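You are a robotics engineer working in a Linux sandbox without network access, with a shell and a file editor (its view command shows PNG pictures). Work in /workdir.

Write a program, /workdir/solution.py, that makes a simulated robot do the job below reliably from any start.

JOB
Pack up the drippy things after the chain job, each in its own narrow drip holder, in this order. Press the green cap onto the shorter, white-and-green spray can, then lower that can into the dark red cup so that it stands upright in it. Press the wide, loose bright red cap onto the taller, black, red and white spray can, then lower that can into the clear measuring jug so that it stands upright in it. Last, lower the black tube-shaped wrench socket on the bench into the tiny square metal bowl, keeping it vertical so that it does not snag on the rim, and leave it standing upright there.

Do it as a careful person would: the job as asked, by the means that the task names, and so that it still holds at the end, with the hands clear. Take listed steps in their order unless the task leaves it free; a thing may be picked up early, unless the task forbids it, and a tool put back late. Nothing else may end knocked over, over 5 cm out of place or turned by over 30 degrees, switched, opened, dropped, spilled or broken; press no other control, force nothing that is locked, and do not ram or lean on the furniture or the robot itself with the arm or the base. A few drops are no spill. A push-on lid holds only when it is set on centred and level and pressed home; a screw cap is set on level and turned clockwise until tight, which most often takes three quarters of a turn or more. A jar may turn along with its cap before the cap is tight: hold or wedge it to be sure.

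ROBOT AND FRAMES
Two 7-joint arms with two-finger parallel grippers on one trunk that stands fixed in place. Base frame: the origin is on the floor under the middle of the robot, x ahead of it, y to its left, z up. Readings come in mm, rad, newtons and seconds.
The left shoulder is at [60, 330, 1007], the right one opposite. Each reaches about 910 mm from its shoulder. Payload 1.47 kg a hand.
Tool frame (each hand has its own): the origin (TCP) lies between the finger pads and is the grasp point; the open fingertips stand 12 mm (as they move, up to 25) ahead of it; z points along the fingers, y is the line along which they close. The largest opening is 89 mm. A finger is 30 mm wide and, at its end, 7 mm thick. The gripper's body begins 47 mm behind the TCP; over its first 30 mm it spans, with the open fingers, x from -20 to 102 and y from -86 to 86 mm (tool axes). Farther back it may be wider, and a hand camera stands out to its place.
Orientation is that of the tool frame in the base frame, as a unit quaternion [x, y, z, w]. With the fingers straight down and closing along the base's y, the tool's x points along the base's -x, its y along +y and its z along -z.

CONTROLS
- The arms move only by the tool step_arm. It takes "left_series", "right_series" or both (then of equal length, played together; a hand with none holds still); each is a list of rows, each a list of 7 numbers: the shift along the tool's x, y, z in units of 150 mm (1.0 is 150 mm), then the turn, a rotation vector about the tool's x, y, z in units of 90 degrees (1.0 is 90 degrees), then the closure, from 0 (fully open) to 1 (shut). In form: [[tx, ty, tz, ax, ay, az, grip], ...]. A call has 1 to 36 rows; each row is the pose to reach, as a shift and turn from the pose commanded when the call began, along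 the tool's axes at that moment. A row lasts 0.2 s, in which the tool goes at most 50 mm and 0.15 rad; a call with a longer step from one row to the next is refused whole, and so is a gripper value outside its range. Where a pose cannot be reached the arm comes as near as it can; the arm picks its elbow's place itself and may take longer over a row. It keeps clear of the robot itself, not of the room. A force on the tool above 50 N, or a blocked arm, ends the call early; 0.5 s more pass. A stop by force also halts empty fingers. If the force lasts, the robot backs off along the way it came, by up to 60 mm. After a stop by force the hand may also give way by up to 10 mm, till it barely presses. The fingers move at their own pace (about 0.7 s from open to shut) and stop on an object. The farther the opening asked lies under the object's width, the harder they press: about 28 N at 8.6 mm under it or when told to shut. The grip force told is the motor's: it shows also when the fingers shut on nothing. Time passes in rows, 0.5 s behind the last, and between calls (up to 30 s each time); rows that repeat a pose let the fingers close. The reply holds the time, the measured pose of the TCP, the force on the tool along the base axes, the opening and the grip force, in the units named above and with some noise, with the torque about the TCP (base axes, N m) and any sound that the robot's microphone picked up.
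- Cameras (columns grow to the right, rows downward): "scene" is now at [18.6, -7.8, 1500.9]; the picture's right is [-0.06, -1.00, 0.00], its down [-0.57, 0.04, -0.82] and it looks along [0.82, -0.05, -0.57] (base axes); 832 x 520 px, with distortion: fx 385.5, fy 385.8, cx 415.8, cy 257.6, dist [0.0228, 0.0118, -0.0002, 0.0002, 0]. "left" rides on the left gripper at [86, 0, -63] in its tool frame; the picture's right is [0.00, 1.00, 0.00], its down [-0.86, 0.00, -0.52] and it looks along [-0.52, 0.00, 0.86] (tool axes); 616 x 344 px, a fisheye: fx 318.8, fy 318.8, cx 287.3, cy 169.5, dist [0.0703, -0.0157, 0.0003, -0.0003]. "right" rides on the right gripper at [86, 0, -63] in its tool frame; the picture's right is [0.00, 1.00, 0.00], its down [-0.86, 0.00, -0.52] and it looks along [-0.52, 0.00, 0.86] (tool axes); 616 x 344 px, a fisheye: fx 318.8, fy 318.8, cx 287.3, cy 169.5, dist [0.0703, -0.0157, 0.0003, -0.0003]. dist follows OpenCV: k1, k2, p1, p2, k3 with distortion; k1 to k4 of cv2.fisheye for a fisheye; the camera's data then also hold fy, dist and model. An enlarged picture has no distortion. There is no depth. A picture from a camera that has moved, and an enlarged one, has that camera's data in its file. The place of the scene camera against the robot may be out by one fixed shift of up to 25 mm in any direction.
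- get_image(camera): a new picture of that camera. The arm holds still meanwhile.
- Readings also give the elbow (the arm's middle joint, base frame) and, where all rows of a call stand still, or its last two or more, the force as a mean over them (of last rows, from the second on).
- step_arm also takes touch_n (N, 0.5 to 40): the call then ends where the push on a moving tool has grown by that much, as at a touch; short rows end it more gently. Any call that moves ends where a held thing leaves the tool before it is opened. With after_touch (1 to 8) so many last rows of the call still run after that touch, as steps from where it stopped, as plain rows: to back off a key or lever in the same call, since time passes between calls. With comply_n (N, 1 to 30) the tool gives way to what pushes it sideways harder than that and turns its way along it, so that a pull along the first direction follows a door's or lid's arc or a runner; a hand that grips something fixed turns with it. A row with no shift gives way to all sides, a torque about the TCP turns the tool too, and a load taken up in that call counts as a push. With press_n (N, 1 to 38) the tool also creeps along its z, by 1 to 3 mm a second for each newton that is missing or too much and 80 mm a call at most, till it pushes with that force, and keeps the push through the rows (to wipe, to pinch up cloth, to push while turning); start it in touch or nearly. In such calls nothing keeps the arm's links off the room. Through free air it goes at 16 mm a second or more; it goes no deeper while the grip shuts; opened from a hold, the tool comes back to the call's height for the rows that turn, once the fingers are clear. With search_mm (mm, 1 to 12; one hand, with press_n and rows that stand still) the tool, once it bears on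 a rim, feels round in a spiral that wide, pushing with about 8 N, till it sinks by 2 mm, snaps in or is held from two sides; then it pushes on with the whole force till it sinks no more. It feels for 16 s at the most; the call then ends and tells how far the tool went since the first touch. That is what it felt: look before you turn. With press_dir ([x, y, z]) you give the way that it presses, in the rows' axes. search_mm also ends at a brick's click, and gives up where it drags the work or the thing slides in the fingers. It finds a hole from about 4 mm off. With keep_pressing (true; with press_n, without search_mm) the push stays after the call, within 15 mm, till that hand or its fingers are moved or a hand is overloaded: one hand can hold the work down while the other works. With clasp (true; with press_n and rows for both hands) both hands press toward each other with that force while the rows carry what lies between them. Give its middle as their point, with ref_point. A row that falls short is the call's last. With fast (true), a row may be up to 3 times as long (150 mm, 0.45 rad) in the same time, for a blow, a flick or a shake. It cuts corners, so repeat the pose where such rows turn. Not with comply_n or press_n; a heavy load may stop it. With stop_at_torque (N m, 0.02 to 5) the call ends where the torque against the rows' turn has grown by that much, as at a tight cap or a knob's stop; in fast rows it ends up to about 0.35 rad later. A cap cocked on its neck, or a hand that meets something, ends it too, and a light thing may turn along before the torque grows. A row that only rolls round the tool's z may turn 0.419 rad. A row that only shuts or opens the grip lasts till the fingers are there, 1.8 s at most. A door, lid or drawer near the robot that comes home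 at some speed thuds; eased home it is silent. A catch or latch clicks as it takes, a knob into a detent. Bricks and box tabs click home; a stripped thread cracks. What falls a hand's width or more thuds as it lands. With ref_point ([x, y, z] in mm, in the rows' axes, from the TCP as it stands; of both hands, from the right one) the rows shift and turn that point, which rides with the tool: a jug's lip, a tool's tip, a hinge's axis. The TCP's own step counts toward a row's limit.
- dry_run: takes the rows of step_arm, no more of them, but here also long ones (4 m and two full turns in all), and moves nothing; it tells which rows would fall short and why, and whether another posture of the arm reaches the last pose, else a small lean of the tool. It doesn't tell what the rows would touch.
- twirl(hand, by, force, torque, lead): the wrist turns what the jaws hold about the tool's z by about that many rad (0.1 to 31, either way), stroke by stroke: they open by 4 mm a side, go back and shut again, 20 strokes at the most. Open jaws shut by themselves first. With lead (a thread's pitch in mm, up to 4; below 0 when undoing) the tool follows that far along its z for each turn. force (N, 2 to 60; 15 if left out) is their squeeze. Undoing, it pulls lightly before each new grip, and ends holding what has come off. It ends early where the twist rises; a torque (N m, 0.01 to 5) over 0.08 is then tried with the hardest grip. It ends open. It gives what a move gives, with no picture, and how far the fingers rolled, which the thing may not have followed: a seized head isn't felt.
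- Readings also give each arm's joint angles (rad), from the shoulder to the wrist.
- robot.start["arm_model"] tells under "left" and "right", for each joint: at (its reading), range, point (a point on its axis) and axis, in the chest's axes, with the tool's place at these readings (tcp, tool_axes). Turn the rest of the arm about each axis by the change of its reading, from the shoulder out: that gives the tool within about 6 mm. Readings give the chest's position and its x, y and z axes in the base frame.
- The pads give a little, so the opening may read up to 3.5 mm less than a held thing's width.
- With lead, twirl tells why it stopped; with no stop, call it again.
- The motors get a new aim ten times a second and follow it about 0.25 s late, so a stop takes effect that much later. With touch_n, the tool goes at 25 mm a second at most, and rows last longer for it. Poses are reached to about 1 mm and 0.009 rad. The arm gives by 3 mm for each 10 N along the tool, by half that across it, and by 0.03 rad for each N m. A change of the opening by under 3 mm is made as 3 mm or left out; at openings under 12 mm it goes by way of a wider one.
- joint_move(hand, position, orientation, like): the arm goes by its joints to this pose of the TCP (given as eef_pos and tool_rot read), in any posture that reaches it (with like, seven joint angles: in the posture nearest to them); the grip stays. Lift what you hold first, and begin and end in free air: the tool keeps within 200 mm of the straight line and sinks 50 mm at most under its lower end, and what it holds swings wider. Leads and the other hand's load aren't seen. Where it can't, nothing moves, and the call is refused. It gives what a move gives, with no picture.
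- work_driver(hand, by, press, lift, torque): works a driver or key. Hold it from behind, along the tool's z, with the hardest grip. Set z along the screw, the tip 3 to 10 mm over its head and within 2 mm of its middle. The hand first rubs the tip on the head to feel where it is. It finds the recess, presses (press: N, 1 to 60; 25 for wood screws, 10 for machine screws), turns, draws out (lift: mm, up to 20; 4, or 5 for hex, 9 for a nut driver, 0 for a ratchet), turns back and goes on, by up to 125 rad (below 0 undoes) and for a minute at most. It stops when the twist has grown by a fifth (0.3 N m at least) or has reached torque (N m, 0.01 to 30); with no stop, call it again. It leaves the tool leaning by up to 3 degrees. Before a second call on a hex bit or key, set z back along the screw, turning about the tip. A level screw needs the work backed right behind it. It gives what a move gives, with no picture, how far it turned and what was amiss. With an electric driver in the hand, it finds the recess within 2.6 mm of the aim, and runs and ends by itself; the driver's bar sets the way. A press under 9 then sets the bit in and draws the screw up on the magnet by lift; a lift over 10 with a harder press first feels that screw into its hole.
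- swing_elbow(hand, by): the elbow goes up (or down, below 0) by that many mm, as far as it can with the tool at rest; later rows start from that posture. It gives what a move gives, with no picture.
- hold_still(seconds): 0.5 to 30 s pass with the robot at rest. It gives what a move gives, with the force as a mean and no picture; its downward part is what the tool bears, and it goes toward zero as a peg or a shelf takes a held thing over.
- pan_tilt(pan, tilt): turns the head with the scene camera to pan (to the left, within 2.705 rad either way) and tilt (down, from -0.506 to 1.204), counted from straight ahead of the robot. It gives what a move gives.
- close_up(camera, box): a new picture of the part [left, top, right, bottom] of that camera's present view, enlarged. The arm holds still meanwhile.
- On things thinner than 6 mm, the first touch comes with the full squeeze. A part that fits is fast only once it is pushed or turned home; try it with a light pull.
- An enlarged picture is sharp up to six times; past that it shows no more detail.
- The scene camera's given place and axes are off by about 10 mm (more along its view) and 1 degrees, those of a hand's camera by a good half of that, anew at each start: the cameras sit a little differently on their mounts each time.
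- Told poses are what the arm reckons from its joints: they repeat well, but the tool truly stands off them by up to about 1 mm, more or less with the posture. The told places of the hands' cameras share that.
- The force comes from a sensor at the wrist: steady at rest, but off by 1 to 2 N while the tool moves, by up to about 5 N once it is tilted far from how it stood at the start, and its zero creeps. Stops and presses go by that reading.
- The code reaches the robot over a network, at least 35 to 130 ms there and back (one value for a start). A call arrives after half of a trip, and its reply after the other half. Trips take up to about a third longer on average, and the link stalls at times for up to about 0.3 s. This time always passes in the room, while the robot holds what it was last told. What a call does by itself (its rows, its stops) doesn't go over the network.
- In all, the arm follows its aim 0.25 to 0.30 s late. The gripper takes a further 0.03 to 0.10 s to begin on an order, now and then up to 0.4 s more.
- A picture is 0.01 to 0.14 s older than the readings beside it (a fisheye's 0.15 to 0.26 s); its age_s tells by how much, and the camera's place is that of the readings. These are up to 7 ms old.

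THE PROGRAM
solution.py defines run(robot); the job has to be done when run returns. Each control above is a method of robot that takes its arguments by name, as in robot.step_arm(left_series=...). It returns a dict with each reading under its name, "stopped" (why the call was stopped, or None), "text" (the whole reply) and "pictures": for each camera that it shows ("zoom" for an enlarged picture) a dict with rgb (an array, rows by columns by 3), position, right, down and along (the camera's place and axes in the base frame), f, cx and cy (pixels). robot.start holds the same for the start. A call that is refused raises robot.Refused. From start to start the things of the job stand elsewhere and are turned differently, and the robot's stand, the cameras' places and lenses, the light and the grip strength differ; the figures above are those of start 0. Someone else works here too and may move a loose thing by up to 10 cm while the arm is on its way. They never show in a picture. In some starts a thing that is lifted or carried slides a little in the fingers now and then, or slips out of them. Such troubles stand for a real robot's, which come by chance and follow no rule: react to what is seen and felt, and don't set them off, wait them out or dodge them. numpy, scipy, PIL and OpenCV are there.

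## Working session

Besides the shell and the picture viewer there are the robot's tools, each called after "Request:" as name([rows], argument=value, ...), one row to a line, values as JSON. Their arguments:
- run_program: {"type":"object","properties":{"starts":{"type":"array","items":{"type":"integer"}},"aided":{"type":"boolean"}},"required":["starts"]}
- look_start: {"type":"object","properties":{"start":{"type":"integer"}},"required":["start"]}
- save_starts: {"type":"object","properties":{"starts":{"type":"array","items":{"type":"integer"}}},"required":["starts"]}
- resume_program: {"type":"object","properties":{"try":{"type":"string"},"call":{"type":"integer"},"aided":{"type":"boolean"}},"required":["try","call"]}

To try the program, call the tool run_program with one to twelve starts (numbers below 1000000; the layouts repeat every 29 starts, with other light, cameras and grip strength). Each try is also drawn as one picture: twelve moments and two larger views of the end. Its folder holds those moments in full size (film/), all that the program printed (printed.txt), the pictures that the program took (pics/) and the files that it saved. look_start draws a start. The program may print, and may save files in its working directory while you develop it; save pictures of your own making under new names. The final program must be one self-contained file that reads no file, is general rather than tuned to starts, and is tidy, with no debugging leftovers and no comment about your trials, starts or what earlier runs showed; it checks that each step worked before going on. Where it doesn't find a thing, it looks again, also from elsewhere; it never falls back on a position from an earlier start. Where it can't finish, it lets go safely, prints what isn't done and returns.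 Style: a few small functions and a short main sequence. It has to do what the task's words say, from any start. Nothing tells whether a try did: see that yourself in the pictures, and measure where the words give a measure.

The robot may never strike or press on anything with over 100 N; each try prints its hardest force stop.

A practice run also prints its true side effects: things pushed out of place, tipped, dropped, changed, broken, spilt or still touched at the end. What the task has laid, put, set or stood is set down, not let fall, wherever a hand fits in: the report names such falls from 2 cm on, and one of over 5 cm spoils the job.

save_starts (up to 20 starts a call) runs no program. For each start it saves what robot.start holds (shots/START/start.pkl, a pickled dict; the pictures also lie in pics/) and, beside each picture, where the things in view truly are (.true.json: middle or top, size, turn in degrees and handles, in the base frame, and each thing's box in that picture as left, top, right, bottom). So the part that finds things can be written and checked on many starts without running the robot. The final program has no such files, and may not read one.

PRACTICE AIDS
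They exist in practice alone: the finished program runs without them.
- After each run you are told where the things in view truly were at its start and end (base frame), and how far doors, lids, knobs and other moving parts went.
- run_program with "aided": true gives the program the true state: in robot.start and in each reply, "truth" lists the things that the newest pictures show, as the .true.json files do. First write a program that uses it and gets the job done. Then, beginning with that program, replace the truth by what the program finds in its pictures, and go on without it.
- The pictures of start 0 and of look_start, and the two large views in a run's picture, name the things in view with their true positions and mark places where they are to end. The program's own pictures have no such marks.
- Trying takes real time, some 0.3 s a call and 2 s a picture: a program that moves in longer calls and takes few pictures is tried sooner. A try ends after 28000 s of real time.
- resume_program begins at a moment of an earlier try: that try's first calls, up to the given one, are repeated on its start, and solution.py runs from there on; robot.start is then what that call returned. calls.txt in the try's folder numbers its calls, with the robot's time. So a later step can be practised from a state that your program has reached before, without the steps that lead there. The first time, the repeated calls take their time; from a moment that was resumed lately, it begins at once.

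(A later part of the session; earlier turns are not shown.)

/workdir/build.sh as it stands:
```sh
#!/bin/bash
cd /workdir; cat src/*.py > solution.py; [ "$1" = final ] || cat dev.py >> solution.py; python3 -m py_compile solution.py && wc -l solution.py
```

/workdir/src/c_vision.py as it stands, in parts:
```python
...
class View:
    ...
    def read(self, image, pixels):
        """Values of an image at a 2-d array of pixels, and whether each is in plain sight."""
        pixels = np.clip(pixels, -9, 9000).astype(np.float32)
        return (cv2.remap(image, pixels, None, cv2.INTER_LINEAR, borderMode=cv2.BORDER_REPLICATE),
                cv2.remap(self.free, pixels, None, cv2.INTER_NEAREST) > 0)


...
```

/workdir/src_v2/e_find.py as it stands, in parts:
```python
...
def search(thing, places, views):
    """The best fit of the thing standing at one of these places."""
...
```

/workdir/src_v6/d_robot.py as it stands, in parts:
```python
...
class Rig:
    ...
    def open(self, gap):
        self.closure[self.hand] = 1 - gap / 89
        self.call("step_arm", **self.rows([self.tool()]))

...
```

```bash
cd /workdir && rm -rf src_v7; cp -r src src_v7; python3 t47.py | grep ^042; for s in 224 7 215 212; do echo == $s; grep -v "find \|glow" runs/042_start$s/log.txt | grep -m1 -B4 -A3 "TROUBLE" | cut -c1-170; done; grep -h "carry short" runs/042_*/log.txt | cut -c1-140; python3 - <<'E'
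import glob,re,collections
T={'green cap':'short can','red cap':'tall can','short can':'cup','tall can':'jug','socket':'bowl'}
D=collections.defaultdict(list)
for f in sorted(glob.glob('/workdir/runs/042_*/log.txt')):
    L=open(f).read().split('\n')
    for i,l in enumerate(L):
        m=re.search(r'weight (.*) -?\d',l)
        if m:
            t=T[m[1]]; k=0
            for x in L[i+1:i+16]:
                if 'TROUBLE' in x or ' plan ' in x or 'the force on' in x: break
                q=re.search(rf'find {t} .*?\) \[(.*?)[,\]].*err \[(.*?),(.*?),',x)
                if q: D[t,k].append((-1 if q[1]=='None' else float(q[1]),round((float(q[2])**2+float(q[3])**2)**.5,1))); k+=1
for k in sorted(D): print(k,[s for s,e in sorted(D[k])][:5],'maxerr',max(e for s,e in D[k]))
E
```

```text
042_start215 tall can step_arm from [ 597. -440. 1017.] at [ 587. -301. 1039.] lean 30 gap 56.8 -> ('592.2, -343.3, 852.4', '90')
042_start224 tall can step_arm from [ 604. -236.  994.] at [ 605. -236. 1022.] lean 30 gap 66.0 -> ('605.5, -236.9, 820.0', '0')
042_start7 short can step_arm from [570. 202. 962.] at [640. 181. 972.] lean 68 gap 57.6 -> ('592.8, 192.0, 852.6', '90')
== 224
[193] step_arm t 273.9 right [607.6, -235.9, 1047.3] F [-1.1, 0.4, 22.3] gap 0.0 23   []
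[194] step_arm t 275.6 right [606.9, -236.0, 1046.2] F [-3.5, 1.0, 28.2] gap 0.0 28  snap []
[195] step_arm t 277.2 right [603.6, -237.0, 1047.2] F [1.8, 1.3, 3.7] gap 0.0 1.5   []
[201] plan tall can [604.2, -235.9, 993.7] right lean 30.0 yaw 10.0
[215] TROUBLE the tall can has left the fingers
[250] plan tall can [605.0, -237.0, 993.7] right lean 30.0 yaw 10.0
[266] hold tall can [0.12, 0.13, 0.13, 0.11] grip [-0.4, 0.0, 173.3] tilt 0.3 err [-0.6, -0.6, 0.8] truetilt 0
[266] weight tall can 3.8
== 7
[102] hold short can [0.16, 0.17, 0.17, 0.13] grip [-6.8, 1.1, 106.0] tilt 0.2 err [-0.9, 0.2, 0.5] truetilt 0
[103] seat short can [872.0, 112.8, 824.0] up 1.0 lean 68.2 yaw -19.8
[103] carry short can [577.1, 200.2, 952.8] [683.0, 168.8, 952.8] [781.3, 139.7, 962.8] foot 55 {} room 90
[104] step_arm t 156.7 left [639.7, 180.7, 971.8] F [-0.6, 0.1, 0.0] gap 57.6   the held thing left the tool; the commanded pose is now the thud []
[105] TROUBLE the short can has left the fingers
[143] plan short can [705.4, 173.5, 849.8] left lean 0.0 yaw -9.4
[159] hold short can [0.12, 0.15, 0.12, 0.12] grip [2.6, 0.0, 114.4] tilt 90.2 err [-0.9, 0.2, 0.3] truetilt 90 axis [1.0, -0.2, -0.0]
[159] weight short can 3.0
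== 215
[189] seat tall can [571.5, -86.3, 823.0] up 1.0 lean 30.1 yaw 29.8
[189] carry tall can [597.4, -440.0, 949.5] [586.5, -290.7, 964.3] [580.1, -204.2, 1074.8] foot 156 {} room 77
[190] step_arm t 274.7 right [587.0, -301.4, 1038.8] F [0.9, 0.4, -1.1] gap 56.8   the held thing left the tool; the commanded pose is now the  []
[191] step_arm t 275.9 right [586.9, -301.0, 1038.9] F [0.7, 0.4, -1.0] gap 81.2   thud []
[191] TROUBLE the tall can has left the fingers
[227] plan tall can [590.1, -261.5, 853.6] right lean 23.0 yaw -88.5
[243] hold tall can [0.16, 0.19, 0.19, 0.17] grip [-1.1, -0.2, 81.9] tilt 90.2 err [0.1, 0.1, -0.1] truetilt 90 axis [-0.0, 1.0, -0.0]
[243] weight tall can 4.1
== 212
[75] step_arm t 118.7 left [626.8, 216.1, 980.9] F [0.0, 0.1, 2.8] gap 66.0 1.5   []
[82] plan short can [621.7, 217.7, 926.0] left lean 68.0 yaw -10.0
[98] hold short can [-0.03, 0.2, 0.19, 0.18] grip [-7.0, 1.0, 140.7] tilt 0.0 err [-2.4, 0.3, 0.7] truetilt 0
[99] step_arm t 150.6 left [621.4, 217.6, 961.4] F [-3.2, 0.7, 0.4] gap 65.5   the force on the tool changed by as much as was asked; the   []
[100] TROUBLE the short can has not come along
[106] plan short can [622.4, 217.7, 926.0] left lean 68.0 yaw -10.0
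[122] hold short can [-0.06, 0.18, 0.17, 0.16] grip [-3.4, 0.5, 141.0] tilt 0.2 err [-2.0, 0.5, 1.2] truetilt 0
[123] step_arm t 183.3 left [621.7, 217.9, 962.2] F [-2.1, 0.3, -1.3] gap 65.1   the force on the tool changed by as much as was asked; the   []
[103] carry short can [528.1, 232.5, 952.8] [648.1, 242.2, 952.8] [762.0, 176.2, 962.8] foot 55 {} room 38
[107] carry short can [761.3, 175.8, 962.9] [791.9, 129.1, 967.3] [812.3, 98.0, 967.3] foot 60 {'cup': -78} room 21
[103] carry short can [647.8, 154.1, 952.8] [683.1, 135.2, 952.8] [711.4, 120.0, 962.9] foot 55 {} room 87
[107] carry short can [711.4, 120.1, 963.4] [762.4, 92.4, 967.3] [796.4, 73.9, 967.3] foot 60 {'cup': -78} room 24
[150] carry short can [625.5, 217.7, 947.5] [661.1, 186.2, 952.8] [696.8, 154.6, 962.9] foot 55 {} room 68
[154] carry short can [696.7, 154.1, 963.5] [739.6, 116.3, 967.3] [768.2, 91.1, 967.3] foot 60 {'cup': -78} room 20
[104] carry short can [532.0, 277.0, 947.6] [612.6, 259.9, 952.8] [672.9, 194.7, 962.8] foot 55 {} room 112
[108] carry short can [672.7, 194.1, 963.7] [672.4, 136.4, 967.3] [672.1, 97.8, 967.3] foot 60 {'cup': -78} room 118
[102] carry short can [586.5, 435.9, 952.8] [660.2, 313.1, 952.8] [733.6, 190.3, 962.8] foot 55 {} room 46
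[106] carry short can [734.1, 190.3, 962.9] [763.0, 141.1, 967.3] [782.2, 108.2, 967.3] foot 60 {'cup': -78} room 14
[119] carry short can [502.6, 258.5, 947.6] [655.1, 212.0, 952.8] [750.6, 100.4, 962.8] foot 55 {'bowl': 2} room 57
[123] carry short can [750.1, 100.9, 962.9] [770.1, 47.5, 967.3] [783.3, 11.8, 967.3] foot 60 {'cup': -78} room 18
[118] carry short can [571.6, 148.0, 947.5] [669.3, 125.5, 952.8] [774.5, 101.2, 958.2] foot 50 {'socket': 9} room 97
[122] carry short can [769.4, 103.0, 920.7] [816.7, 91.8, 967.2] [887.5, 74.7, 967.3] foot 60 {'cup': -78, 'socket': -1} room 20
[118] carry short can [466.1, 219.7, 952.8] [570.8, 166.5, 952.8] [667.7, 116.9, 962.8] foot 55 {} room 87
[123] carry short can [667.4, 116.8, 963.6] [712.2, 93.9, 967.3] [756.9, 71.0, 967.3] foot 60 {'cup': -78} room 24
[119] carry short can [558.0, 184.1, 952.8] [603.0, 35.4, 963.0] [735.3, 14.2, 963.1] foot 55 {} room 55
[123] carry short can [735.4, 14.1, 963.0] [785.5, 44.8, 967.3] [829.3, 71.7, 967.3] foot 60 {'cup': -78} room 21
[103] carry short can [577.1, 200.2, 952.8] [683.0, 168.8, 952.8] [781.3, 139.7, 962.8] foot 55 {} room 90
[160] carry short can [678.8, 177.0, 928.3] [685.5, 141.2, 953.8] [700.0, 100.0, 952.8] foot 48 {} room 112
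[194] carry short can [700.6, 100.7, 947.5] [729.3, 102.6, 952.8] [765.1, 105.0, 962.8] foot 55 {} room 99
[198] carry short can [765.2, 104.2, 962.8] [822.5, 108.5, 967.3] [872.6, 112.2, 967.3] foot 60 {'cup': -78} room 19
('bowl', 0) [-1, 0.11, 0.11, 0.11, 0.13] maxerr 1.8
('bowl', 1) [-1, 0.11, 0.12, 0.12, 0.12] maxerr 2.0
('bowl', 2) [0.05, 0.11, 0.12, 0.12, 0.12] maxerr 2.1
('cup', 0) [-1, -1, 0.13, 0.14, 0.15] maxerr 1.8
('cup', 1) [-1, -1, -1, -1, -1] maxerr 1.4
('cup', 2) [-1, -1, -1, 0.09, 0.15] maxerr 2.0
('jug', 0) [0.08, 0.1, 0.1, 0.13, 0.13] maxerr 2.6
('jug', 1) [0.09, 0.12, 0.12, 0.12, 0.15] maxerr 2.6
('jug', 2) [0.1, 0.11, 0.11, 0.12, 0.13] maxerr 2.4
('short can', 0) [0.09, 0.14, 0.15, 0.15, 0.16] maxerr 1.5
('short can', 1) [0.09, 0.13, 0.15, 0.15, 0.16] maxerr 1.7
('short can', 2) [0.13, 0.14, 0.14, 0.14, 0.15] maxerr 1.7
('tall can', 0) [0.11, 0.12, 0.14, 0.15, 0.16] maxerr 2.2
('tall can', 1) [0.14, 0.14, 0.15, 0.15, 0.17] maxerr 2.3
('tall can', 2) [0.16, 0.17, 0.18, 0.18, 0.18] maxerr 2.6
```

```bash
cd /workdir && ./build.sh final && wc -l solution.py && awk 'length>120' solution.py | head && grep -n -i -E "log\(|debug|trial|truth|pickle|open\(" solution.py | head -20; python -c "import ast;ast.parse(open('solution.py').read())" && cp solution.py my/solution_v7.py
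```

```text
1413 solution.py
1413 solution.py
245:        self.image = np.log(picture["rgb"].astype(np.float32) + 8)
568:        self.open(open_gap(thing))
627:    def open(self, gap):
1163:    rig.open(open_gap(thing))
1172:    rig.open(0)
1174:        rig.open(open_gap(thing))
1176:    rig.open(rig.gap() - (3 if thing.is_cap else 8))        # firm, but the fingers cannot snap shut
1281:    rig.open(0)
1294:        rig.open(0)
```

```bash
cd /workdir && sed -n 1,480p solution.py
```

```text
"""Cap two spray cans, then stand them and a wrench socket in their drip holders.

Lengths are in mm, forces in N. A pose is a 4 x 4 matrix in the base frame; a thing's
own frame has its origin in the middle of its foot and z along its axis.
"""
import copy
import itertools
from dataclasses import dataclass, replace

import cv2
import numpy as np
from scipy import ndimage, signal
from scipy.optimize import least_squares
from scipy.spatial.transform import Rotation

BENCH = 820.0                      # height of the bench top
AREA = (400, 1000, -700, 700)      # x and y range in which things are looked for
UP = np.array([0.0, 0.0, 1.0])
SIDES = {"left": 1, "right": -1}


class Trouble(Exception):
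    """A step did not go as expected."""


# ---------------------------------------------------------------- poses

def pose(position=(0, 0, 0), rotvec=(0, 0, 0)):
    matrix = np.eye(4)
    matrix[:3, :3] = cv2.Rodrigues(np.array(rotvec, float))[0]
    matrix[:3, 3] = position
    return matrix


def apply(matrix, points):
    return np.asarray(points) @ matrix[:3, :3].T + matrix[:3, 3]


def headed(position, yaw):
    return pose(position, np.radians(yaw) * UP)


def raised(matrix, height):
    return pose(height * UP) @ matrix


def swung(matrix, point, turn):
    return pose(point, turn) @ pose(-point) @ matrix


def apart(here, there):
    """The level distance between two points."""
    return np.linalg.norm((here - there)[:2])


def rotvec(matrix):
    return Rotation.from_matrix(matrix[:3, :3]).as_rotvec()


def tool_pose(position, yaw, lean):
    """Fingers down, leaning by `lean` degrees toward the heading `yaw`, camera on top."""
    matrix = pose(position)
    matrix[:3, :3] = Rotation.from_euler("ZYX", [yaw, -lean, 180], degrees=True).as_matrix()
    return matrix


def blend(start, goal, share):
    between = start @ pose(rotvec=share * rotvec(np.linalg.inv(start) @ goal))
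    between[:3, 3] = start[:3, 3] + share * (goal - start)[:3, 3]
    return between


def distance(start, goal):
    """How far (mm) and by what turn (rad) two poses lie apart."""
    return np.linalg.norm((goal - start)[:3, 3]), np.linalg.norm(rotvec(np.linalg.inv(start) @ goal))


def stepped(corners, step):
    """Poses on the straight lines from the first corner through the others, at most `step` apart."""
    poses = []
    for start, goal in zip(corners, corners[1:]):
        shift, turn = distance(start, goal)
        count = int(max(shift / step, turn / 0.12)) + 1
        poses += [blend(start, goal, (i + 1) / count) for i in range(count)]
    return poses


# ---------------------------------------------------------------- the things

# In the job's order: what is to stand on what, and how high over that one's foot.
SEATS = {"green cap": ("short can", 130), "short can": ("cup", 4),
         "red cap": ("tall can", 147.5), "tall can": ("jug", 3), "socket": ("bowl", 3)}


@dataclass(eq=False)
class Thing:
    name: str
    profile: list           # (height, radius, whether an edge shows there), from the foot up
    colour: str             # how it stands out from the wood ...
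    cue: tuple              # ... within this (height, radius)
    grip: float = 0.0       # how high over its foot the fingers end when it is held from above ...
    waist: float = 0.0      # ... and when it is held from the side, if its holder is low enough for that
    turns: tuple = (0,)     # turns about its axis that look different
    pose: np.ndarray = None
    missing: bool = True
    parts: tuple = ()       # of a capped can: the can and the cap

    @property
    def height(self):
        return max(ring[0] for ring in self.profile)

    @property
    def radius(self):
        return max(ring[1] for ring in self.profile)

    @property
    def foot(self):
        return self.pose[:3, 3]

    @property
    def middle(self):
        return apply(self.pose, self.height / 2 * UP)

    @property
    def top(self):
        return apply(self.pose, self.height * UP)

    @property
    def peak(self):
        """The height of its highest point, however it rests."""
        return mesh(self)[0][..., 2].max()

    @property
    def heading(self):
        """Where the top of a lying thing points, in degrees."""
        return np.degrees(np.arctan2(self.pose[1, 2], self.pose[0, 2]))

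    @property
    def is_cap(self):
        return self.name.endswith("cap")

    @property
    def upright(self):
        return self.pose[2, 2] > 0.95


def can_profile(seam):
    return [(0, 31, 0), (4.5, 31.9, 1), (seam - 3.6, 31.9, 1), (seam + 0.2, 30.6, 0), (seam + 10, 25, 0),
            (seam + 18, 16.1, 1), (seam + 18.5, 13, 1), (seam + 18.5, 8.5, 0), (seam + 29.3, 8.1, 1)]


def cap_profile(height):
    return [(0, 31, 1), (0, 32.7, 1), (height - 4.2, 31.6, 0), (height - 2, 30.7, 0), (height, 27.5, 0)]


def make_things():
    things = [
        Thing("tall can", can_profile(148.5), "grey", (158, 26), grip=148),
        Thing("short can", can_profile(130.5), "grey", (140, 26), grip=125, waist=82),
        Thing("green cap", cap_profile(45.6), "green", (30, 33), grip=4.5),
        Thing("red cap", cap_profile(51), "red", (33, 33), grip=4.5),
        Thing("cup", [(0.5, 40.5, 1), (44.5, 45.2, 1), (44.5, 42.3, 1)], "crimson", (30, 44)),
        Thing("socket", [(0, 7, 1), (0, 13.8, 1), (39.8, 14, 1), (39.8, 8.9, 1)], "black", (24, 14), grip=23,
              turns=(0, 20, 40)),
        Thing("bowl", [(1, 19, 1), (23.3, 19.7, 1), (23.5, 17.5, 1)], "dull", (15, 23), turns=(0, 30, 60)),
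        Thing("jug", [(2, 49, 1), (145, 59, 1)], "clear", (145, 59), turns=range(0, 360, 8)),
    ]
    return {thing.name: thing for thing in things}


def capped(can, cap, seam):
    profile = can.profile[:3] + [(seam + z, radius, edge) for z, radius, edge in cap.profile[1:]]
    return replace(can, profile=profile, colour=cap.colour, cue=(seam + cap.cue[0], cap.cue[1]), parts=(can, cap))


def lying(thing):
    """The pose of a thing that lies on its side over the origin, with its top toward x."""
    return pose(thing.radius * UP, (0, np.pi / 2, 0)) @ pose(-thing.height / 2 * UP)


def by_waist(thing, tool):
    """Whether the tool holds a thing well down its side."""
    return thing.peak - tool[2, 3] > 50


def mesh(thing):
    """Rings of surface points from the middle of the foot to that of the top, and which are edges."""
    corners = [(thing.profile[0][0], 0.1, 0), *thing.profile, (thing.profile[-1][0], 0.1, 0)]
    rings = []
    for low, high in zip(corners, corners[1:]):
        steps = int(abs(high[0] - low[0]) // 4) + 1
        rings += [(*np.add(low[:2], np.subtract(high[:2], low[:2]) * i / steps), low[2] and not i)
                  for i in range(steps)]
    z, radius, edge = np.array(rings + corners[-1:], float).T[..., None]
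    angle = np.linspace(0, 2 * np.pi, 48, endpoint=False)
    if thing.name == "bowl":
        radius = radius / np.linalg.norm([np.cos(angle), np.sin(angle)], 8, axis=0)
    if thing.name == "socket":
        radius = radius / np.cos((angle % (np.pi / 3) - np.pi / 6) * (radius < 12) * (z > 0))
    if thing.name == "jug":
        radius = radius * (1 + 0.23 * np.exp(-((angle - np.pi) / 0.3) ** 2) * (z / thing.height) ** 8)
    points = np.dstack([radius * np.cos(angle), radius * np.sin(angle), z + 0 * angle])
    return apply(thing.pose, points), edge > 0


def posts(thing):
    """Upright cylinders (x, y, radius, top) that enclose a thing."""
    parts = [(0, 0, z, thing.radius) for z in np.linspace(0, thing.height, 7)]
    parts += {"jug": [(72, 0, 0, 15), (90, 0, 0, 15), (-55, 0, 0, 20)], "bowl": [(0, 0, 0, 26)]}.get(thing.name, [])
    parts = np.array(parts)
    return np.c_[apply(thing.pose, parts[:, :3])[:, :2], parts[:, 3], np.full(len(parts), thing.peak)]


def outline(thing, eye):
    """Points and directions of the edges that a thing shows to a camera at `eye`."""
    points, edge = mesh(thing)
    around, along = np.roll(points, -1, 1) - points, np.diff(points, axis=0)
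    normal = np.cross(around[1:] + around[:-1], along)
    front = np.sum(normal * (eye - points[1:] - around[1:] / 2), 2) > 0
    below, above = front[:-1], front[1:]
    rim = edge[1:-1] & (below | above | (thing.colour == "clear")) | (below != above)
    side = front != np.roll(front, 1, 1)
    edges = [((points + around / 2)[1:-1][rim], around[1:-1][rim]), ((points[:-1] + along / 2)[side], along[side])]
    if thing.name == "jug":
        edges += handle_outline(thing, eye)
    return map(np.vstack, zip(*edges))


def handle_outline(jug, eye):
    spine = np.vstack([np.linspace((62, 0, 133), (86, 0, 133), 14), np.linspace((96, 0, 116), (94, 0, 35), 26)])
    ways = np.repeat([(1, 0, 0), (0, 0, -1)], (14, 26), 0)
    across = np.cross(ways, apply(np.linalg.inv(jug.pose), eye) - spine) * (6.5, 10.5, 6.5)
    across *= (6.5, 10.5, 6.5) / np.linalg.norm(across, axis=1, keepdims=True)
    return [(apply(jug.pose, spine + sign * across), ways @ jug.pose[:3, :3].T) for sign in (1, -1)]


# ---------------------------------------------------------------- seeing

class View:
    """A picture with its camera's pose, and a mask of what the robot hides in it."""

    def __init__(self, camera, picture):
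        self.camera, self.data, self.wood, self.blurs = camera, picture, None, {}
        self.hidden_below = 0.0
        self.image = np.log(picture["rgb"].astype(np.float32) + 8)
        self.free = np.ones(self.image.shape[:2], np.float32)
        self.pose = pose(picture["position"])
        self.pose[:3, :3] = np.transpose([picture["right"], picture["down"], picture["along"]])

    @property
    def eye(self):
        return self.pose[:3, 3]

    def project(self, points):
        local = (points - self.eye) @ self.pose[:3, :3]
        depth, off = local[..., 2], np.hypot(local[..., 0], local[..., 1]) + 1e-9
        if self.data.get("model") == "fisheye":
            ray, terms = np.arctan2(off, depth), self.data["dist"]
        else:
            ray, terms = off / np.maximum(depth, 1), self.data.get("dist", [])[:2]
        ray = ray * np.polyval([*terms[::-1], 1], np.minimum(ray ** 2, 3))
        focal = self.data["f"], self.data.get("fy", self.data["f"])
        return local[..., :2] * (ray / off)[..., None] * focal + (self.data["cx"], self.data["cy"])

    def scale(self, points):
        """Pixels per mm at these points."""
        return self.data["f"] / np.linalg.norm(points - self.eye, axis=-1)

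    def blurred(self, pixels):
        pixels = max(0.7, round(pixels * 4) / 4)
        if pixels not in self.blurs:
            self.blurs = {pixels: cv2.GaussianBlur(self.image, (0, 0), pixels)}
        return self.blurs[pixels]

    def covered(self, bodies):
        """A copy with all that lies behind these convex sets of points masked."""
        view = copy.copy(self)
        view.free = self.free.copy()
        for points in bodies:
            points = points[(points - self.eye) @ self.pose[:3, 2] > 25]
            if len(points):
                cv2.fillConvexPoly(view.free, cv2.convexHull(self.project(points).astype(np.int32)), 0)
        return view

    def read(self, image, pixels):
        """Values of an image at a 2-d array of pixels, and whether each is in plain sight."""
        pixels = np.clip(pixels, -9, 9000).astype(np.float32)
        return (cv2.remap(image, pixels, None, cv2.INTER_LINEAR, borderMode=cv2.BORDER_REPLICATE),
                cv2.remap(self.free, pixels, None, cv2.INTER_NEAREST) > 0)


def level_grid(height, step):
    x, y = np.mgrid[AREA[0]:AREA[1]:step, AREA[2]:AREA[3]:step]
    return np.dstack([x, y, np.full(x.shape, BENCH + height)])


def tint(image):
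    """Redness, yellowness and brightness of a log image."""
    return np.dstack([image[..., 0] - image[..., 1], image[..., 1] - image[..., 2], image.max(2)])


def grain_marks(view):
    """Features of the wood grain: their places on the bench, and their descriptors."""
    flat, seen = view.read(view.image, view.project(level_grid(0, 1)))
    colour = tint(cv2.GaussianBlur(flat, (0, 0), 2))
    wood = seen & (colour[..., :2].min(2) > 0.07) & (colour[..., 2] > 4)
    grain = cv2.GaussianBlur(flat.mean(2), (0, 0), 1.2) - cv2.GaussianBlur(flat.mean(2), (0, 0), 8)
    marks, descriptors = cv2.SIFT_create(1200, contrastThreshold=0.02, edgeThreshold=8).detectAndCompute(
        np.clip(128 + 900 * grain, 0, 255).astype(np.uint8), cv2.erode(np.uint8(wood), np.ones((15, 15))))
    return np.reshape([(AREA[0] + m.pt[1], AREA[2] + m.pt[0], BENCH) for m in marks], (-1, 3)), descriptors


def calibrate(views):
    """How each camera truly sits on its mount, found by making the wood grain agree between views."""
    marks, pairs, places = [grain_marks(view) for view in views], [], []
    for (i, (here, mine)), (j, (there, theirs)) in itertools.combinations(enumerate(marks), 2):
        if min(len(here), len(there)) > 1 and {views[i].camera, views[j].camera} != {"scene"}:
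            near = np.uint8(np.abs(here[:, None] - there).max(2) < 70)
            for found in cv2.BFMatcher().knnMatch(mine, theirs, 2, near):
                if len(found) == 2 and found[0].distance < min(250, 0.65 * found[1].distance):
                    pairs.append((i, j))
                    places.append((here[found[0].queryIdx], there[found[0].trainIdx]))
    if len(pairs) < 200:
        raise Trouble("the cameras could not be calibrated")
    cameras, pairs = [*SIDES, "scene"], np.array(pairs)
    told = np.array([view.pose for view in views])[pairs]
    rays = np.einsum("nkij,nki->nkj", told[..., :3, :3], places - told[..., :3, 3])

    def mounts(x):
        return {camera: pose(row[:3], row[3:] / 1000) for camera, row in zip(cameras, x.reshape(3, 6))}

    def misses(x):
        mount = mounts(x)
        true = np.array([view.pose @ mount[view.camera] for view in views])[pairs]
        way, eye = np.einsum("nkij,nkj->nki", true[..., :3, :3], rays), true[..., :3, 3]
        hit = eye[..., :2] + way[..., :2] * (BENCH - eye[..., 2:]) / way[..., 2:]
        return np.r_[np.ravel(hit[:, 0] - hit[:, 1]), x / 10]

    x = np.zeros(18)
    for slack in (10, 3, 1):
        x = least_squares(misses, x, loss="cauchy", f_scale=slack, ftol=1e-5).x
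    return mounts(x)


def edge_strength(view, thing, offsets):
    """Along a thing's outline: the points, how much of its length each shows, how edgy the picture is at
    offsets (mm) across them, and by how many mm across they move for a shift along each base axis."""
    points, ways = outline(thing, view.eye)
    if not len(points):
        return [np.empty((0, width), np.float32) for width in (3, 1, len(offsets), 3)]
    pixels, scale = view.project(points), view.scale(points)[:, None]
    across = (view.project(points + ways / np.linalg.norm(ways, axis=1, keepdims=True)) - pixels) @ [[0, 1], [-1, 0]]
    shown = np.linalg.norm(across, axis=1, keepdims=True) / scale + 1e-9
    across /= shown
    strips, seen = view.read(view.blurred(0.4 * scale.mean()), pixels[:, None] + offsets[:, None] * across[:, None])
    seen = seen[:, np.abs(offsets) < 3].all(1) & (points[:, 2] > view.hidden_below)
    slope = np.linalg.norm(np.gradient(strips[seen], offsets[1] - offsets[0], axis=1), axis=2)
    floor = 0.03 if thing.colour == "clear" else 0.08
    strength = (slope / (ndimage.maximum_filter1d(slope, 13, axis=1) + floor)) ** 2
    moves = np.stack([np.sum((view.project(points + step) - pixels) * across, 1) for step in np.eye(3)], 1)
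    return points[seen], np.minimum(shown[seen], 1), strength, (moves / scale ** 2)[seen]


def fit(thing, start, views, freedoms, reach=4.0):
    """From a start pose, move a thing till its outline lies on the pictures' edges.
    Tell how much better than by chance it does (None where it is hidden), and the pose.

    Each freedom is a likely (shift, turn about the thing's middle) in base axes."""
    thing, freedoms = replace(thing, pose=start), np.array(freedoms)
    offsets = np.arange(-14, 14.1, 0.25, np.float32)
    for blurs in (np.geomspace(reach, 1.2, 20), np.geomspace(1.2, 0.5, 20)):
        points, shown, strength, moves = map(np.vstack, zip(*[edge_strength(view, thing, offsets) for view in views]))
        if shown.sum() < 30:
            return None, start
        strength *= shown / shown.mean()
        gains = np.hstack([moves, np.cross(points - thing.middle, moves)]) @ freedoms.T
        amount = np.zeros(len(freedoms))
        for blur in blurs.tolist():
            gaps = offsets - np.float32(gains @ amount)[:, None]
            weights = strength * np.exp(-0.5 * (gaps / blur) ** 2) * (5 / blur / len(points))
            stiffness = gains.T * weights.sum(1) @ gains + np.eye(len(amount))
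            amount += 1.7 * np.linalg.solve(stiffness, gains.T @ (weights * gaps).sum(1) - amount)
        shift, turn = np.split(amount @ freedoms, 2)
        thing.pose = pose(thing.middle + shift, turn) @ pose(-thing.middle) @ thing.pose
    contrast = strength[np.abs(gaps) < 0.7].mean() - strength[np.abs(gaps) > 2].mean()
    return float(contrast - 0.8 / np.sqrt(shown.sum())), thing.pose


def best_fits(thing, starts, views, freedoms):
    """The (score, pose) that each start leads to, the best first."""
    fits = [fit(thing, start, views, freedoms) for start in starts]
    return sorted([found for found in fits if found[0]], key=lambda found: -found[0]) + [(0, None)]


def colour_evidence(view, colour):
    """How much each pixel has the named colour (0 to 1), judged against that of the wood."""
    red, yellow, bright = (tint(cv2.GaussianBlur(view.image, (0, 0), 1)) - view.wood).transpose(2, 0, 1)
    dull = np.minimum(-red - yellow - 0.14, 0.15 - np.abs(red + 0.12))
    margin = {"green": -red - 0.3,
              "red": np.minimum(red / 3 - 0.25, yellow + 0.22),
              "crimson": np.minimum(red - 0.2, -yellow - 0.2),
              "grey": np.minimum(-red - yellow - 0.25, 0.15 - np.abs(red + 0.2)),
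              "black": np.minimum(dull, -bright / 3 - 0.17),
              "dull": dull}[colour]
    return np.clip(0.5 + 8 * margin, 0, 1).astype(np.float32)


def top_glow(view, cap):
    """How much brighter than its wall a cap's upper end shows, or None where either is hidden."""
    toward = np.arctan2(*(view.eye - cap.middle)[1::-1])
    ring = np.array([(np.cos(toward + turn), np.sin(toward + turn), 0) for turn in np.linspace(-3, 3, 25)])
    end = cap.middle + cap.height / 2 * UP + ring * np.reshape((6, 14, 22), (3, 1, 1))
    wall = cap.middle + cap.radius * ring[9:16] + UP * np.reshape((-10, 0, 10), (3, 1, 1))
    readings = [view.read(view.blurred(1).max(2), view.project(points)) for points in (end, wall)]
    if min(seen.mean() for _, seen in readings) < 0.6:
        return None
    return np.subtract(*[np.median(brightness[seen]) for brightness, seen in readings])


def level_evidence(view, thing, grid):
    """On a level grid: the thing's colour or, for a clear thing, the edges' directions, doubled."""
    if thing.colour != "clear":
        return view.read(colour_evidence(view, thing.colour), view.project(grid))
    flat, seen = view.read(cv2.GaussianBlur(view.image.mean(2), (0, 0), 1), view.project(grid))
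    slope = ndimage.sobel(flat, 0) + 1j * ndimage.sobel(flat, 1)
    return slope ** 2 / (np.abs(slope) ** 2 + 0.1 ** 2), seen


def likely_places(thing, views):
    """Places on the bench where the thing's cue shows in all views, the likeliest first."""
    (height, radius), step = thing.cue, 2 if thing.colour == "clear" else 3
    grid = level_grid(height, step)
    total, weight = 0, 0.3
    for view in views:
        evidence, seen = level_evidence(view, thing, grid)
        trust = seen * (2 if view.camera == "scene" else 1)
        total, weight = total + trust * evidence, weight + trust
    evidence = total / weight
    x, y = step * np.mgrid[-32:33, -32:33]
    beyond = np.hypot(x, y) - radius
    if thing.colour == "clear":
        kernel = (np.abs(beyond) < 3) * np.exp(-2j * np.arctan2(y, x)) / np.sum(np.abs(beyond) < 3)
    else:
        inside, outside = beyond < 0, (beyond > 3) & (beyond < 15)
        kernel, evidence = inside / inside.sum() - outside / outside.sum(), evidence ** 1.6
    match = signal.fftconvolve(evidence, kernel, "same").real
    peaks = np.argwhere((match == ndimage.maximum_filter(match, 11)) & (match > 0.1))
    return [grid[i, j] - height * UP for i, j in sorted(peaks, key=lambda peak: -match[tuple(peak)])]


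def wood_colour(views):
    samples = [view.read(tint(view.image), view.project(level_grid(0, 10)[5:35])) for view in views]
    return np.median(np.vstack([colours[seen] for colours, seen in samples]), 0)


def bare_room(views, front, known):
    """On a level grid of 5 mm: how far each place lies from all that is not bare wood behind x = `front`.
    The `known` cylinders do not count, as the things in them move."""
    grid, sightings = level_grid(0, 5), 0
    for view in views:
        colour, seen = view.read(tint(view.blurred(1.5)) - view.wood, view.project(grid))
        sightings += seen & (np.abs(colour) < (0.09, 0.11, 0.9)).all(2)
    taken = (np.linalg.norm(grid[..., None, :2] - known[:, :2], axis=3) < known[:, 2] + 10).any(2)
    bare = (ndimage.median_filter(sightings, 3) > 1) | taken
    return 5 * ndimage.distance_transform_edt(bare & (grid[..., 0] > front))


# ---------------------------------------------------------------- the robot

def finger_length(gap):
    """How far the fingertips stand ahead of the TCP."""
    return np.interp(gap, (0, 30, 66, 89), (25.3, 25.9, 20.9, 13.4))


def open_gap(thing):
    return 2 * thing.radius + 16


def hand_balls(tool, gap):
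    """Balls (x, y, z, radius) that cover a hand with its camera."""
```

Request:
run_program(starts=[236,237,238,239,240,241,242,243,244,245,246,247])

```text
start 236: the program ran to its end; ended at 468 s after 331 calls; force stops 0; side effects: none; picture: runs/043_start236/film.png
truly, at the start (base frame, mm): chain lube can middle [502.0, 111.0, 901.0], turned 133.0 degrees; dark red parts cup middle [841.0, 133.0, 843.0], turned 94.0 degrees; spray can middle [543.0, -230.0, 909.0], turned 0.0 degrees; measuring jug middle [672.0, -154.0, 892.0], turned 88.0 degrees; extra-large impact socket middle [665.0, 208.0, 840.0], turned 108.0 degrees; float bowl middle [525.0, -142.0, 832.0], turned -112.0 degrees
truly, at the end (base frame, mm): chain lube can middle [843.0, 133.0, 905.0], turned 174.0 degrees; dark red parts cup middle [842.0, 133.0, 843.0], turned 94.0 degrees; spray can middle [672.0, -169.0, 913.0], turned 1.0 degrees; measuring jug middle [672.0, -154.0, 892.0], turned 88.0 degrees; extra-large impact socket middle [525.0, -140.0, 844.0], turned 64.0 degrees; float bowl middle [525.0, -142.0, 832.0], turned -112.0 degrees
truly, parts that move: left workbench drawer slides from 0 (shut) to 545 (open) mm: 0 at the start, 0 to 0 on the way, 0 at the end; right workbench drawer slides from 0 (shut) to 545 (open) mm: 0 at the start, 0 to 0 on the way, 0 at the end
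the short can has not come along
the tall can has not come along

start 237: the program ran to its end; ended at 345 s after 271 calls; force stops 0; side effects: none; picture: runs/043_start237/film.png
truly, at the start (base frame, mm): chain lube can middle [649.0, 153.0, 901.0], turned -177.0 degrees; dark red parts cup middle [688.0, 43.0, 843.0], turned 101.0 degrees; spray can middle [643.0, -524.0, 909.0], turned -127.0 degrees; measuring jug middle [574.0, -123.0, 892.0], turned -90.0 degrees; extra-large impact socket middle [574.0, 152.0, 840.0], turned -63.0 degrees; float bowl middle [620.0, 230.0, 832.0], turned 132.0 degrees
truly, at the end (base frame, mm): chain lube can middle [689.0, 43.0, 905.0], turned 174.0 degrees; dark red parts cup middle [688.0, 43.0, 843.0], turned 101.0 degrees; spray can middle [575.0, -108.0, 913.0], turned -87.0 degrees; measuring jug middle [574.0, -123.0, 892.0], turned -90.0 degrees; extra-large impact socket middle [621.0, 229.0, 844.0], turned -52.0 degrees; float bowl middle [620.0, 230.0, 832.0], turned 133.0 degrees
truly, parts that move: left workbench drawer slides from 0 (shut) to 545 (open) mm: 0 at the start, 0 to 0 on the way, 0 at the end; right workbench drawer slides from 0 (shut) to 545 (open) mm: 0 at the start, 0 to 0 on the way, 0 at the end

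start 238: the program ran to its end; ended at 349 s after 273 calls; force stops 0; side effects: none; picture: runs/043_start238/film.png
truly, at the start (base frame, mm): chain lube can middle [701.0, 431.0, 901.0], turned 57.0 degrees; dark red parts cup middle [694.0, 109.0, 843.0], turned -63.0 degrees; spray can middle [676.0, -478.0, 909.0], turned 20.0 degrees; measuring jug middle [608.0, -119.0, 892.0], turned 137.0 degrees; extra-large impact socket middle [664.0, 353.0, 840.0], turned -158.0 degrees; float bowl middle [577.0, 137.0, 832.0], turned 56.0 degrees
truly, at the end (base frame, mm): chain lube can middle [695.0, 110.0, 905.0], turned 27.0 degrees; dark red parts cup middle [694.0, 108.0, 843.0], turned -63.0 degrees; spray can middle [619.0, -130.0, 913.0], turned 50.0 degrees; measuring jug middle [608.0, -119.0, 892.0], turned 137.0 degrees; extra-large impact socket middle [577.0, 137.0, 844.0], turned -179.0 degrees; float bowl middle [577.0, 137.0, 832.0], turned 56.0 degrees
truly, parts that move: left workbench drawer slides from 0 (shut) to 545 (open) mm: 0 at the start, 0 to 0 on the way, 0 at the end; right workbench drawer slides from 0 (shut) to 545 (open) mm: 0 at the start, 0 to 0 on the way, 0 at the end

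start 239: the program ran to its end; ended at 460 s after 327 calls; force stops 0; side effects: none; picture: runs/043_start239/film.png
truly, at the start (base frame, mm): chain lube can middle [580.0, 201.0, 901.0], turned 146.0 degrees; dark red parts cup middle [872.0, 112.0, 843.0], turned -82.0 degrees; spray can middle [622.0, -210.0, 909.0], turned -122.0 degrees; measuring jug middle [704.0, -45.0, 892.0], turned 0.0 degrees; extra-large impact socket middle [560.0, 391.0, 840.0], turned 64.0 degrees; float bowl middle [563.0, 81.0, 832.0], turned -77.0 degrees
truly, at the end (base frame, mm): chain lube can middle [874.0, 113.0, 905.0], turned 135.0 degrees; dark red parts cup middle [872.0, 112.0, 843.0], turned -82.0 degrees; spray can middle [690.0, -46.0, 913.0], turned -118.0 degrees; measuring jug middle [704.0, -45.0, 892.0], turned 0.0 degrees; extra-large impact socket middle [563.0, 79.0, 844.0], turned 24.0 degrees; float bowl middle [563.0, 81.0, 832.0], turned -77.0 degrees
truly, parts that move: left workbench drawer slides from 0 (shut) to 545 (open) mm: 0 at the start, 0 to 0 on the way, 0 at the end; right workbench drawer slides from 0 (shut) to 545 (open) mm: 0 at the start, 0 to 0 on the way, 0 at the end
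the tall can has left the fingers

start 240: the program ran to its end; ended at 603 s after 424 calls; force stops 3, the hardest at 64 N; side effects: wire brush was pushed out of place; red cup was pushed out of place; picture: runs/043_start240/film.png
truly, at the start (base frame, mm): chain lube can middle [674.0, 208.0, 901.0], turned -46.0 degrees; dark red parts cup middle [722.0, 41.0, 843.0], turned 109.0 degrees; spray can middle [682.0, -266.0, 909.0], turned 176.0 degrees; measuring jug middle [547.0, -146.0, 892.0], turned 99.0 degrees; extra-large impact socket middle [587.0, 258.0, 840.0], turned 118.0 degrees; float bowl middle [582.0, 66.0, 832.0], turned 126.0 degrees
truly, at the end (base frame, mm): chain lube can middle [810.0, -113.0, 905.0], turned -63.0 degrees; dark red parts cup middle [810.0, -113.0, 843.0], turned 101.0 degrees; spray can middle [549.0, -159.0, 913.0], turned -174.0 degrees; measuring jug middle [547.0, -146.0, 892.0], turned 99.0 degrees; extra-large impact socket middle [582.0, 67.0, 844.0], turned 98.0 degrees; float bowl middle [582.0, 66.0, 832.0], turned 126.0 degrees
truly, parts that move: left workbench drawer slides from 0 (shut) to 545 (open) mm: 0 at the start, 0 to 0 on the way, 0 at the end; right workbench drawer slides from 0 (shut) to 545 (open) mm: 0 at the start, 0 to 0 on the way, 0 at the end
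the short can has not come down on its seat
the cup is not where it was
the hand met something
the cup is not where it was
the hand met something
the cup is not where it was
the hand met something
the hand does not get there
the hand does not get there

start 241: the program ran to its end; ended at 346 s after 267 calls; force stops 0; side effects: none; picture: runs/043_start241/film.png
truly, at the start (base frame, mm): chain lube can middle [630.0, 215.0, 901.0], turned -79.0 degrees; dark red parts cup middle [769.0, 90.0, 843.0], turned 176.0 degrees; spray can middle [558.0, -502.0, 909.0], turned -134.0 degrees; measuring jug middle [587.0, -155.0, 892.0], turned 162.0 degrees; extra-large impact socket middle [508.0, 323.0, 840.0], turned 12.0 degrees; float bowl middle [646.0, 1.0, 832.0], turned -93.0 degrees
truly, at the end (base frame, mm): chain lube can middle [770.0, 88.0, 905.0], turned -89.0 degrees; dark red parts cup middle [769.0, 90.0, 843.0], turned 176.0 degrees; spray can middle [602.0, -160.0, 913.0], turned -93.0 degrees; measuring jug middle [587.0, -155.0, 892.0], turned 162.0 degrees; extra-large impact socket middle [646.0, 1.0, 844.0], turned -17.0 degrees; float bowl middle [646.0, 1.0, 832.0], turned -93.0 degrees
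truly, parts that move: left workbench drawer slides from 0 (shut) to 545 (open) mm: 0 at the start, 0 to 0 on the way, 0 at the end; right workbench drawer slides from 0 (shut) to 545 (open) mm: 0 at the start, 0 to 0 on the way, 0 at the end

start 242: the program ran to its end; ended at 386 s after 273 calls; force stops 0; side effects: none; picture: runs/043_start242/film.png
truly, at the start (base frame, mm): chain lube can middle [498.0, 413.0, 901.0], turned 1.0 degrees; dark red parts cup middle [607.0, 154.0, 843.0], turned -171.0 degrees; spray can middle [565.0, -456.0, 909.0], turned 147.0 degrees; measuring jug middle [623.0, -94.0, 892.0], turned -83.0 degrees; extra-large impact socket middle [520.0, -13.0, 840.0], turned -153.0 degrees; float bowl middle [516.0, 256.0, 832.0], turned -50.0 degrees
truly, at the end (base frame, mm): chain lube can middle [605.0, 154.0, 905.0], turned -19.0 degrees; dark red parts cup middle [607.0, 154.0, 843.0], turned -171.0 degrees; spray can middle [621.0, -79.0, 913.0], turned 177.0 degrees; measuring jug middle [623.0, -94.0, 892.0], turned -83.0 degrees; extra-large impact socket middle [516.0, 256.0, 844.0], turned -139.0 degrees; float bowl middle [516.0, 256.0, 832.0], turned -49.0 degrees
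truly, parts that move: right workbench drawer slides from 0 (shut) to 545 (open) mm: 0 at the start, 0 to 0 on the way, 0 at the end; left workbench drawer slides from 0 (shut) to 545 (open) mm: 0 at the start, 0 to 0 on the way, 0 at the end

start 243: the program ran to its end; ended at 340 s after 253 calls; force stops 0; side effects: none; picture: runs/043_start243/film.png
truly, at the start (base frame, mm): chain lube can middle [589.0, 165.0, 901.0], turned -99.0 degrees; dark red parts cup middle [601.0, 10.0, 843.0], turned 176.0 degrees; spray can middle [520.0, -521.0, 909.0], turned -10.0 degrees; measuring jug middle [540.0, -192.0, 892.0], turned -110.0 degrees; extra-large impact socket middle [618.0, 299.0, 840.0], turned -159.0 degrees; float bowl middle [457.0, -44.0, 832.0], turned -94.0 degrees; lid middle [550.0, 300.0, 843.0], turned 0.0 degrees
truly, at the end (base frame, mm): chain lube can middle [602.0, 9.0, 905.0], turned -109.0 degrees; dark red parts cup middle [601.0, 10.0, 843.0], turned 176.0 degrees; spray can middle [546.0, -178.0, 913.0], turned 30.0 degrees; measuring jug middle [540.0, -192.0, 892.0], turned -110.0 degrees; extra-large impact socket middle [457.0, -44.0, 844.0], turned 160.0 degrees; float bowl middle [457.0, -44.0, 832.0], turned -94.0 degrees
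truly, parts that move: left workbench drawer slides from 0 (shut) to 545 (open) mm: 0 at the start, 0 to 0 on the way, 0 at the end; right workbench drawer slides from 0 (shut) to 545 (open) mm: 0 at the start, 0 to 0 on the way, 0 at the end

start 244: the program ran to its end; ended at 387 s after 284 calls; force stops 0; side effects: none; picture: runs/043_start244/film.png
truly, at the start (base frame, mm): chain lube can middle [535.0, 277.0, 901.0], turned 2.0 degrees; dark red parts cup middle [672.0, 98.0, 843.0], turned -25.0 degrees; spray can middle [599.0, -440.0, 909.0], turned -73.0 degrees; measuring jug middle [586.0, -86.0, 892.0], turned -2.0 degrees; extra-large impact socket middle [573.0, 192.0, 840.0], turned 152.0 degrees; float bowl middle [493.0, 126.0, 832.0], turned 72.0 degrees
truly, at the end (base frame, mm): chain lube can middle [670.0, 99.0, 905.0], turned -48.0 degrees; dark red parts cup middle [672.0, 98.0, 843.0], turned -25.0 degrees; spray can middle [571.0, -87.0, 913.0], turned -34.0 degrees; measuring jug middle [586.0, -86.0, 892.0], turned -2.0 degrees; extra-large impact socket middle [491.0, 126.0, 844.0], turned 153.0 degrees; float bowl middle [493.0, 126.0, 832.0], turned 72.0 degrees
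truly, parts that move: right workbench drawer slides from 0 (shut) to 545 (open) mm: 0 at the start, 0 to 0 on the way, 0 at the end; left workbench drawer slides from 0 (shut) to 545 (open) mm: 0 at the start, 0 to 0 on the way, 0 at the end

start 245: the program ran to its end; ended at 396 s after 287 calls; force stops 0; side effects: none; picture: runs/043_start245/film.png
truly, at the start (base frame, mm): chain lube can middle [589.0, 438.0, 901.0], turned 7.0 degrees; dark red parts cup middle [781.0, 109.0, 843.0], turned 8.0 degrees; spray can middle [697.0, -422.0, 909.0], turned -2.0 degrees; measuring jug middle [555.0, -101.0, 892.0], turned -12.0 degrees; extra-large impact socket middle [791.0, 23.0, 840.0], turned 69.0 degrees; float bowl middle [523.0, 155.0, 832.0], turned 95.0 degrees
truly, at the end (base frame, mm): chain lube can middle [783.0, 107.0, 905.0], turned -24.0 degrees; dark red parts cup middle [781.0, 109.0, 843.0], turned 8.0 degrees; spray can middle [542.0, -98.0, 913.0], turned 38.0 degrees; measuring jug middle [555.0, -101.0, 892.0], turned -11.0 degrees; extra-large impact socket middle [523.0, 155.0, 844.0], turned 39.0 degrees; float bowl middle [523.0, 155.0, 832.0], turned 95.0 degrees
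truly, parts that move: left workbench drawer slides from 0 (shut) to 545 (open) mm: 0 at the start, 0 to 0 on the way, 0 at the end; right workbench drawer slides from 0 (shut) to 545 (open) mm: 0 at the start, 0 to 0 on the way, 0 at the end

start 246: the program ran to its end; ended at 355 s after 270 calls; force stops 0; side effects: none; picture: runs/043_start246/film.png
truly, at the start (base frame, mm): chain lube can middle [637.0, 202.0, 901.0], turned -46.0 degrees; dark red parts cup middle [809.0, 11.0, 843.0], turned -7.0 degrees; spray can middle [725.0, -323.0, 909.0], turned -131.0 degrees; measuring jug middle [552.0, -241.0, 892.0], turned 93.0 degrees; extra-large impact socket middle [485.0, 95.0, 840.0], turned 14.0 degrees; float bowl middle [526.0, 32.0, 832.0], turned -44.0 degrees
truly, at the end (base frame, mm): chain lube can middle [811.0, 10.0, 905.0], turned -46.0 degrees; dark red parts cup middle [809.0, 11.0, 843.0], turned -7.0 degrees; spray can middle [554.0, -257.0, 913.0], turned -120.0 degrees; measuring jug middle [552.0, -241.0, 892.0], turned 93.0 degrees; extra-large impact socket middle [528.0, 32.0, 844.0], turned 24.0 degrees; float bowl middle [526.0, 32.0, 832.0], turned -45.0 degrees; lid middle [554.0, -257.0, 997.0], turned -2.0 degrees
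truly, parts that move: left workbench drawer slides from 0 (shut) to 545 (open) mm: 0 at the start, 0 to 0 on the way, 0 at the end; right workbench drawer slides from 0 (shut) to 545 (open) mm: 0 at the start, 0 to 0 on the way, 0 at the end

start 247: the program ran to its end; ended at 379 s after 282 calls; force stops 0; side effects: none; picture: runs/043_start247/film.png
truly, at the start (base frame, mm): chain lube can middle [502.0, 258.0, 901.0], turned 54.0 degrees; dark red parts cup middle [784.0, 11.0, 843.0], turned -91.0 degrees; spray can middle [720.0, -232.0, 909.0], turned 38.0 degrees; measuring jug middle [586.0, -229.0, 892.0], turned 95.0 degrees; extra-large impact socket middle [553.0, 109.0, 840.0], turned 12.0 degrees; float bowl middle [648.0, 143.0, 832.0], turned 82.0 degrees
truly, at the end (base frame, mm): chain lube can middle [782.0, 13.0, 905.0], turned 14.0 degrees; dark red parts cup middle [784.0, 11.0, 843.0], turned -91.0 degrees; spray can middle [585.0, -246.0, 913.0], turned 33.0 degrees; measuring jug middle [586.0, -229.0, 892.0], turned 95.0 degrees; extra-large impact socket middle [647.0, 143.0, 844.0], turned 14.0 degrees; float bowl middle [648.0, 143.0, 832.0], turned 82.0 degrees; lid middle [585.0, -246.0, 997.0], turned -68.0 degrees
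truly, parts that move: left workbench drawer slides from 0 (shut) to 545 (open) mm: 0 at the start, 0 to 0 on the way, 0 at the end; right workbench drawer slides from 0 (shut) to 545 (open) mm: 0 at the start, 0 to 0 on the way, 0 at the end
the tall can has not come along
```

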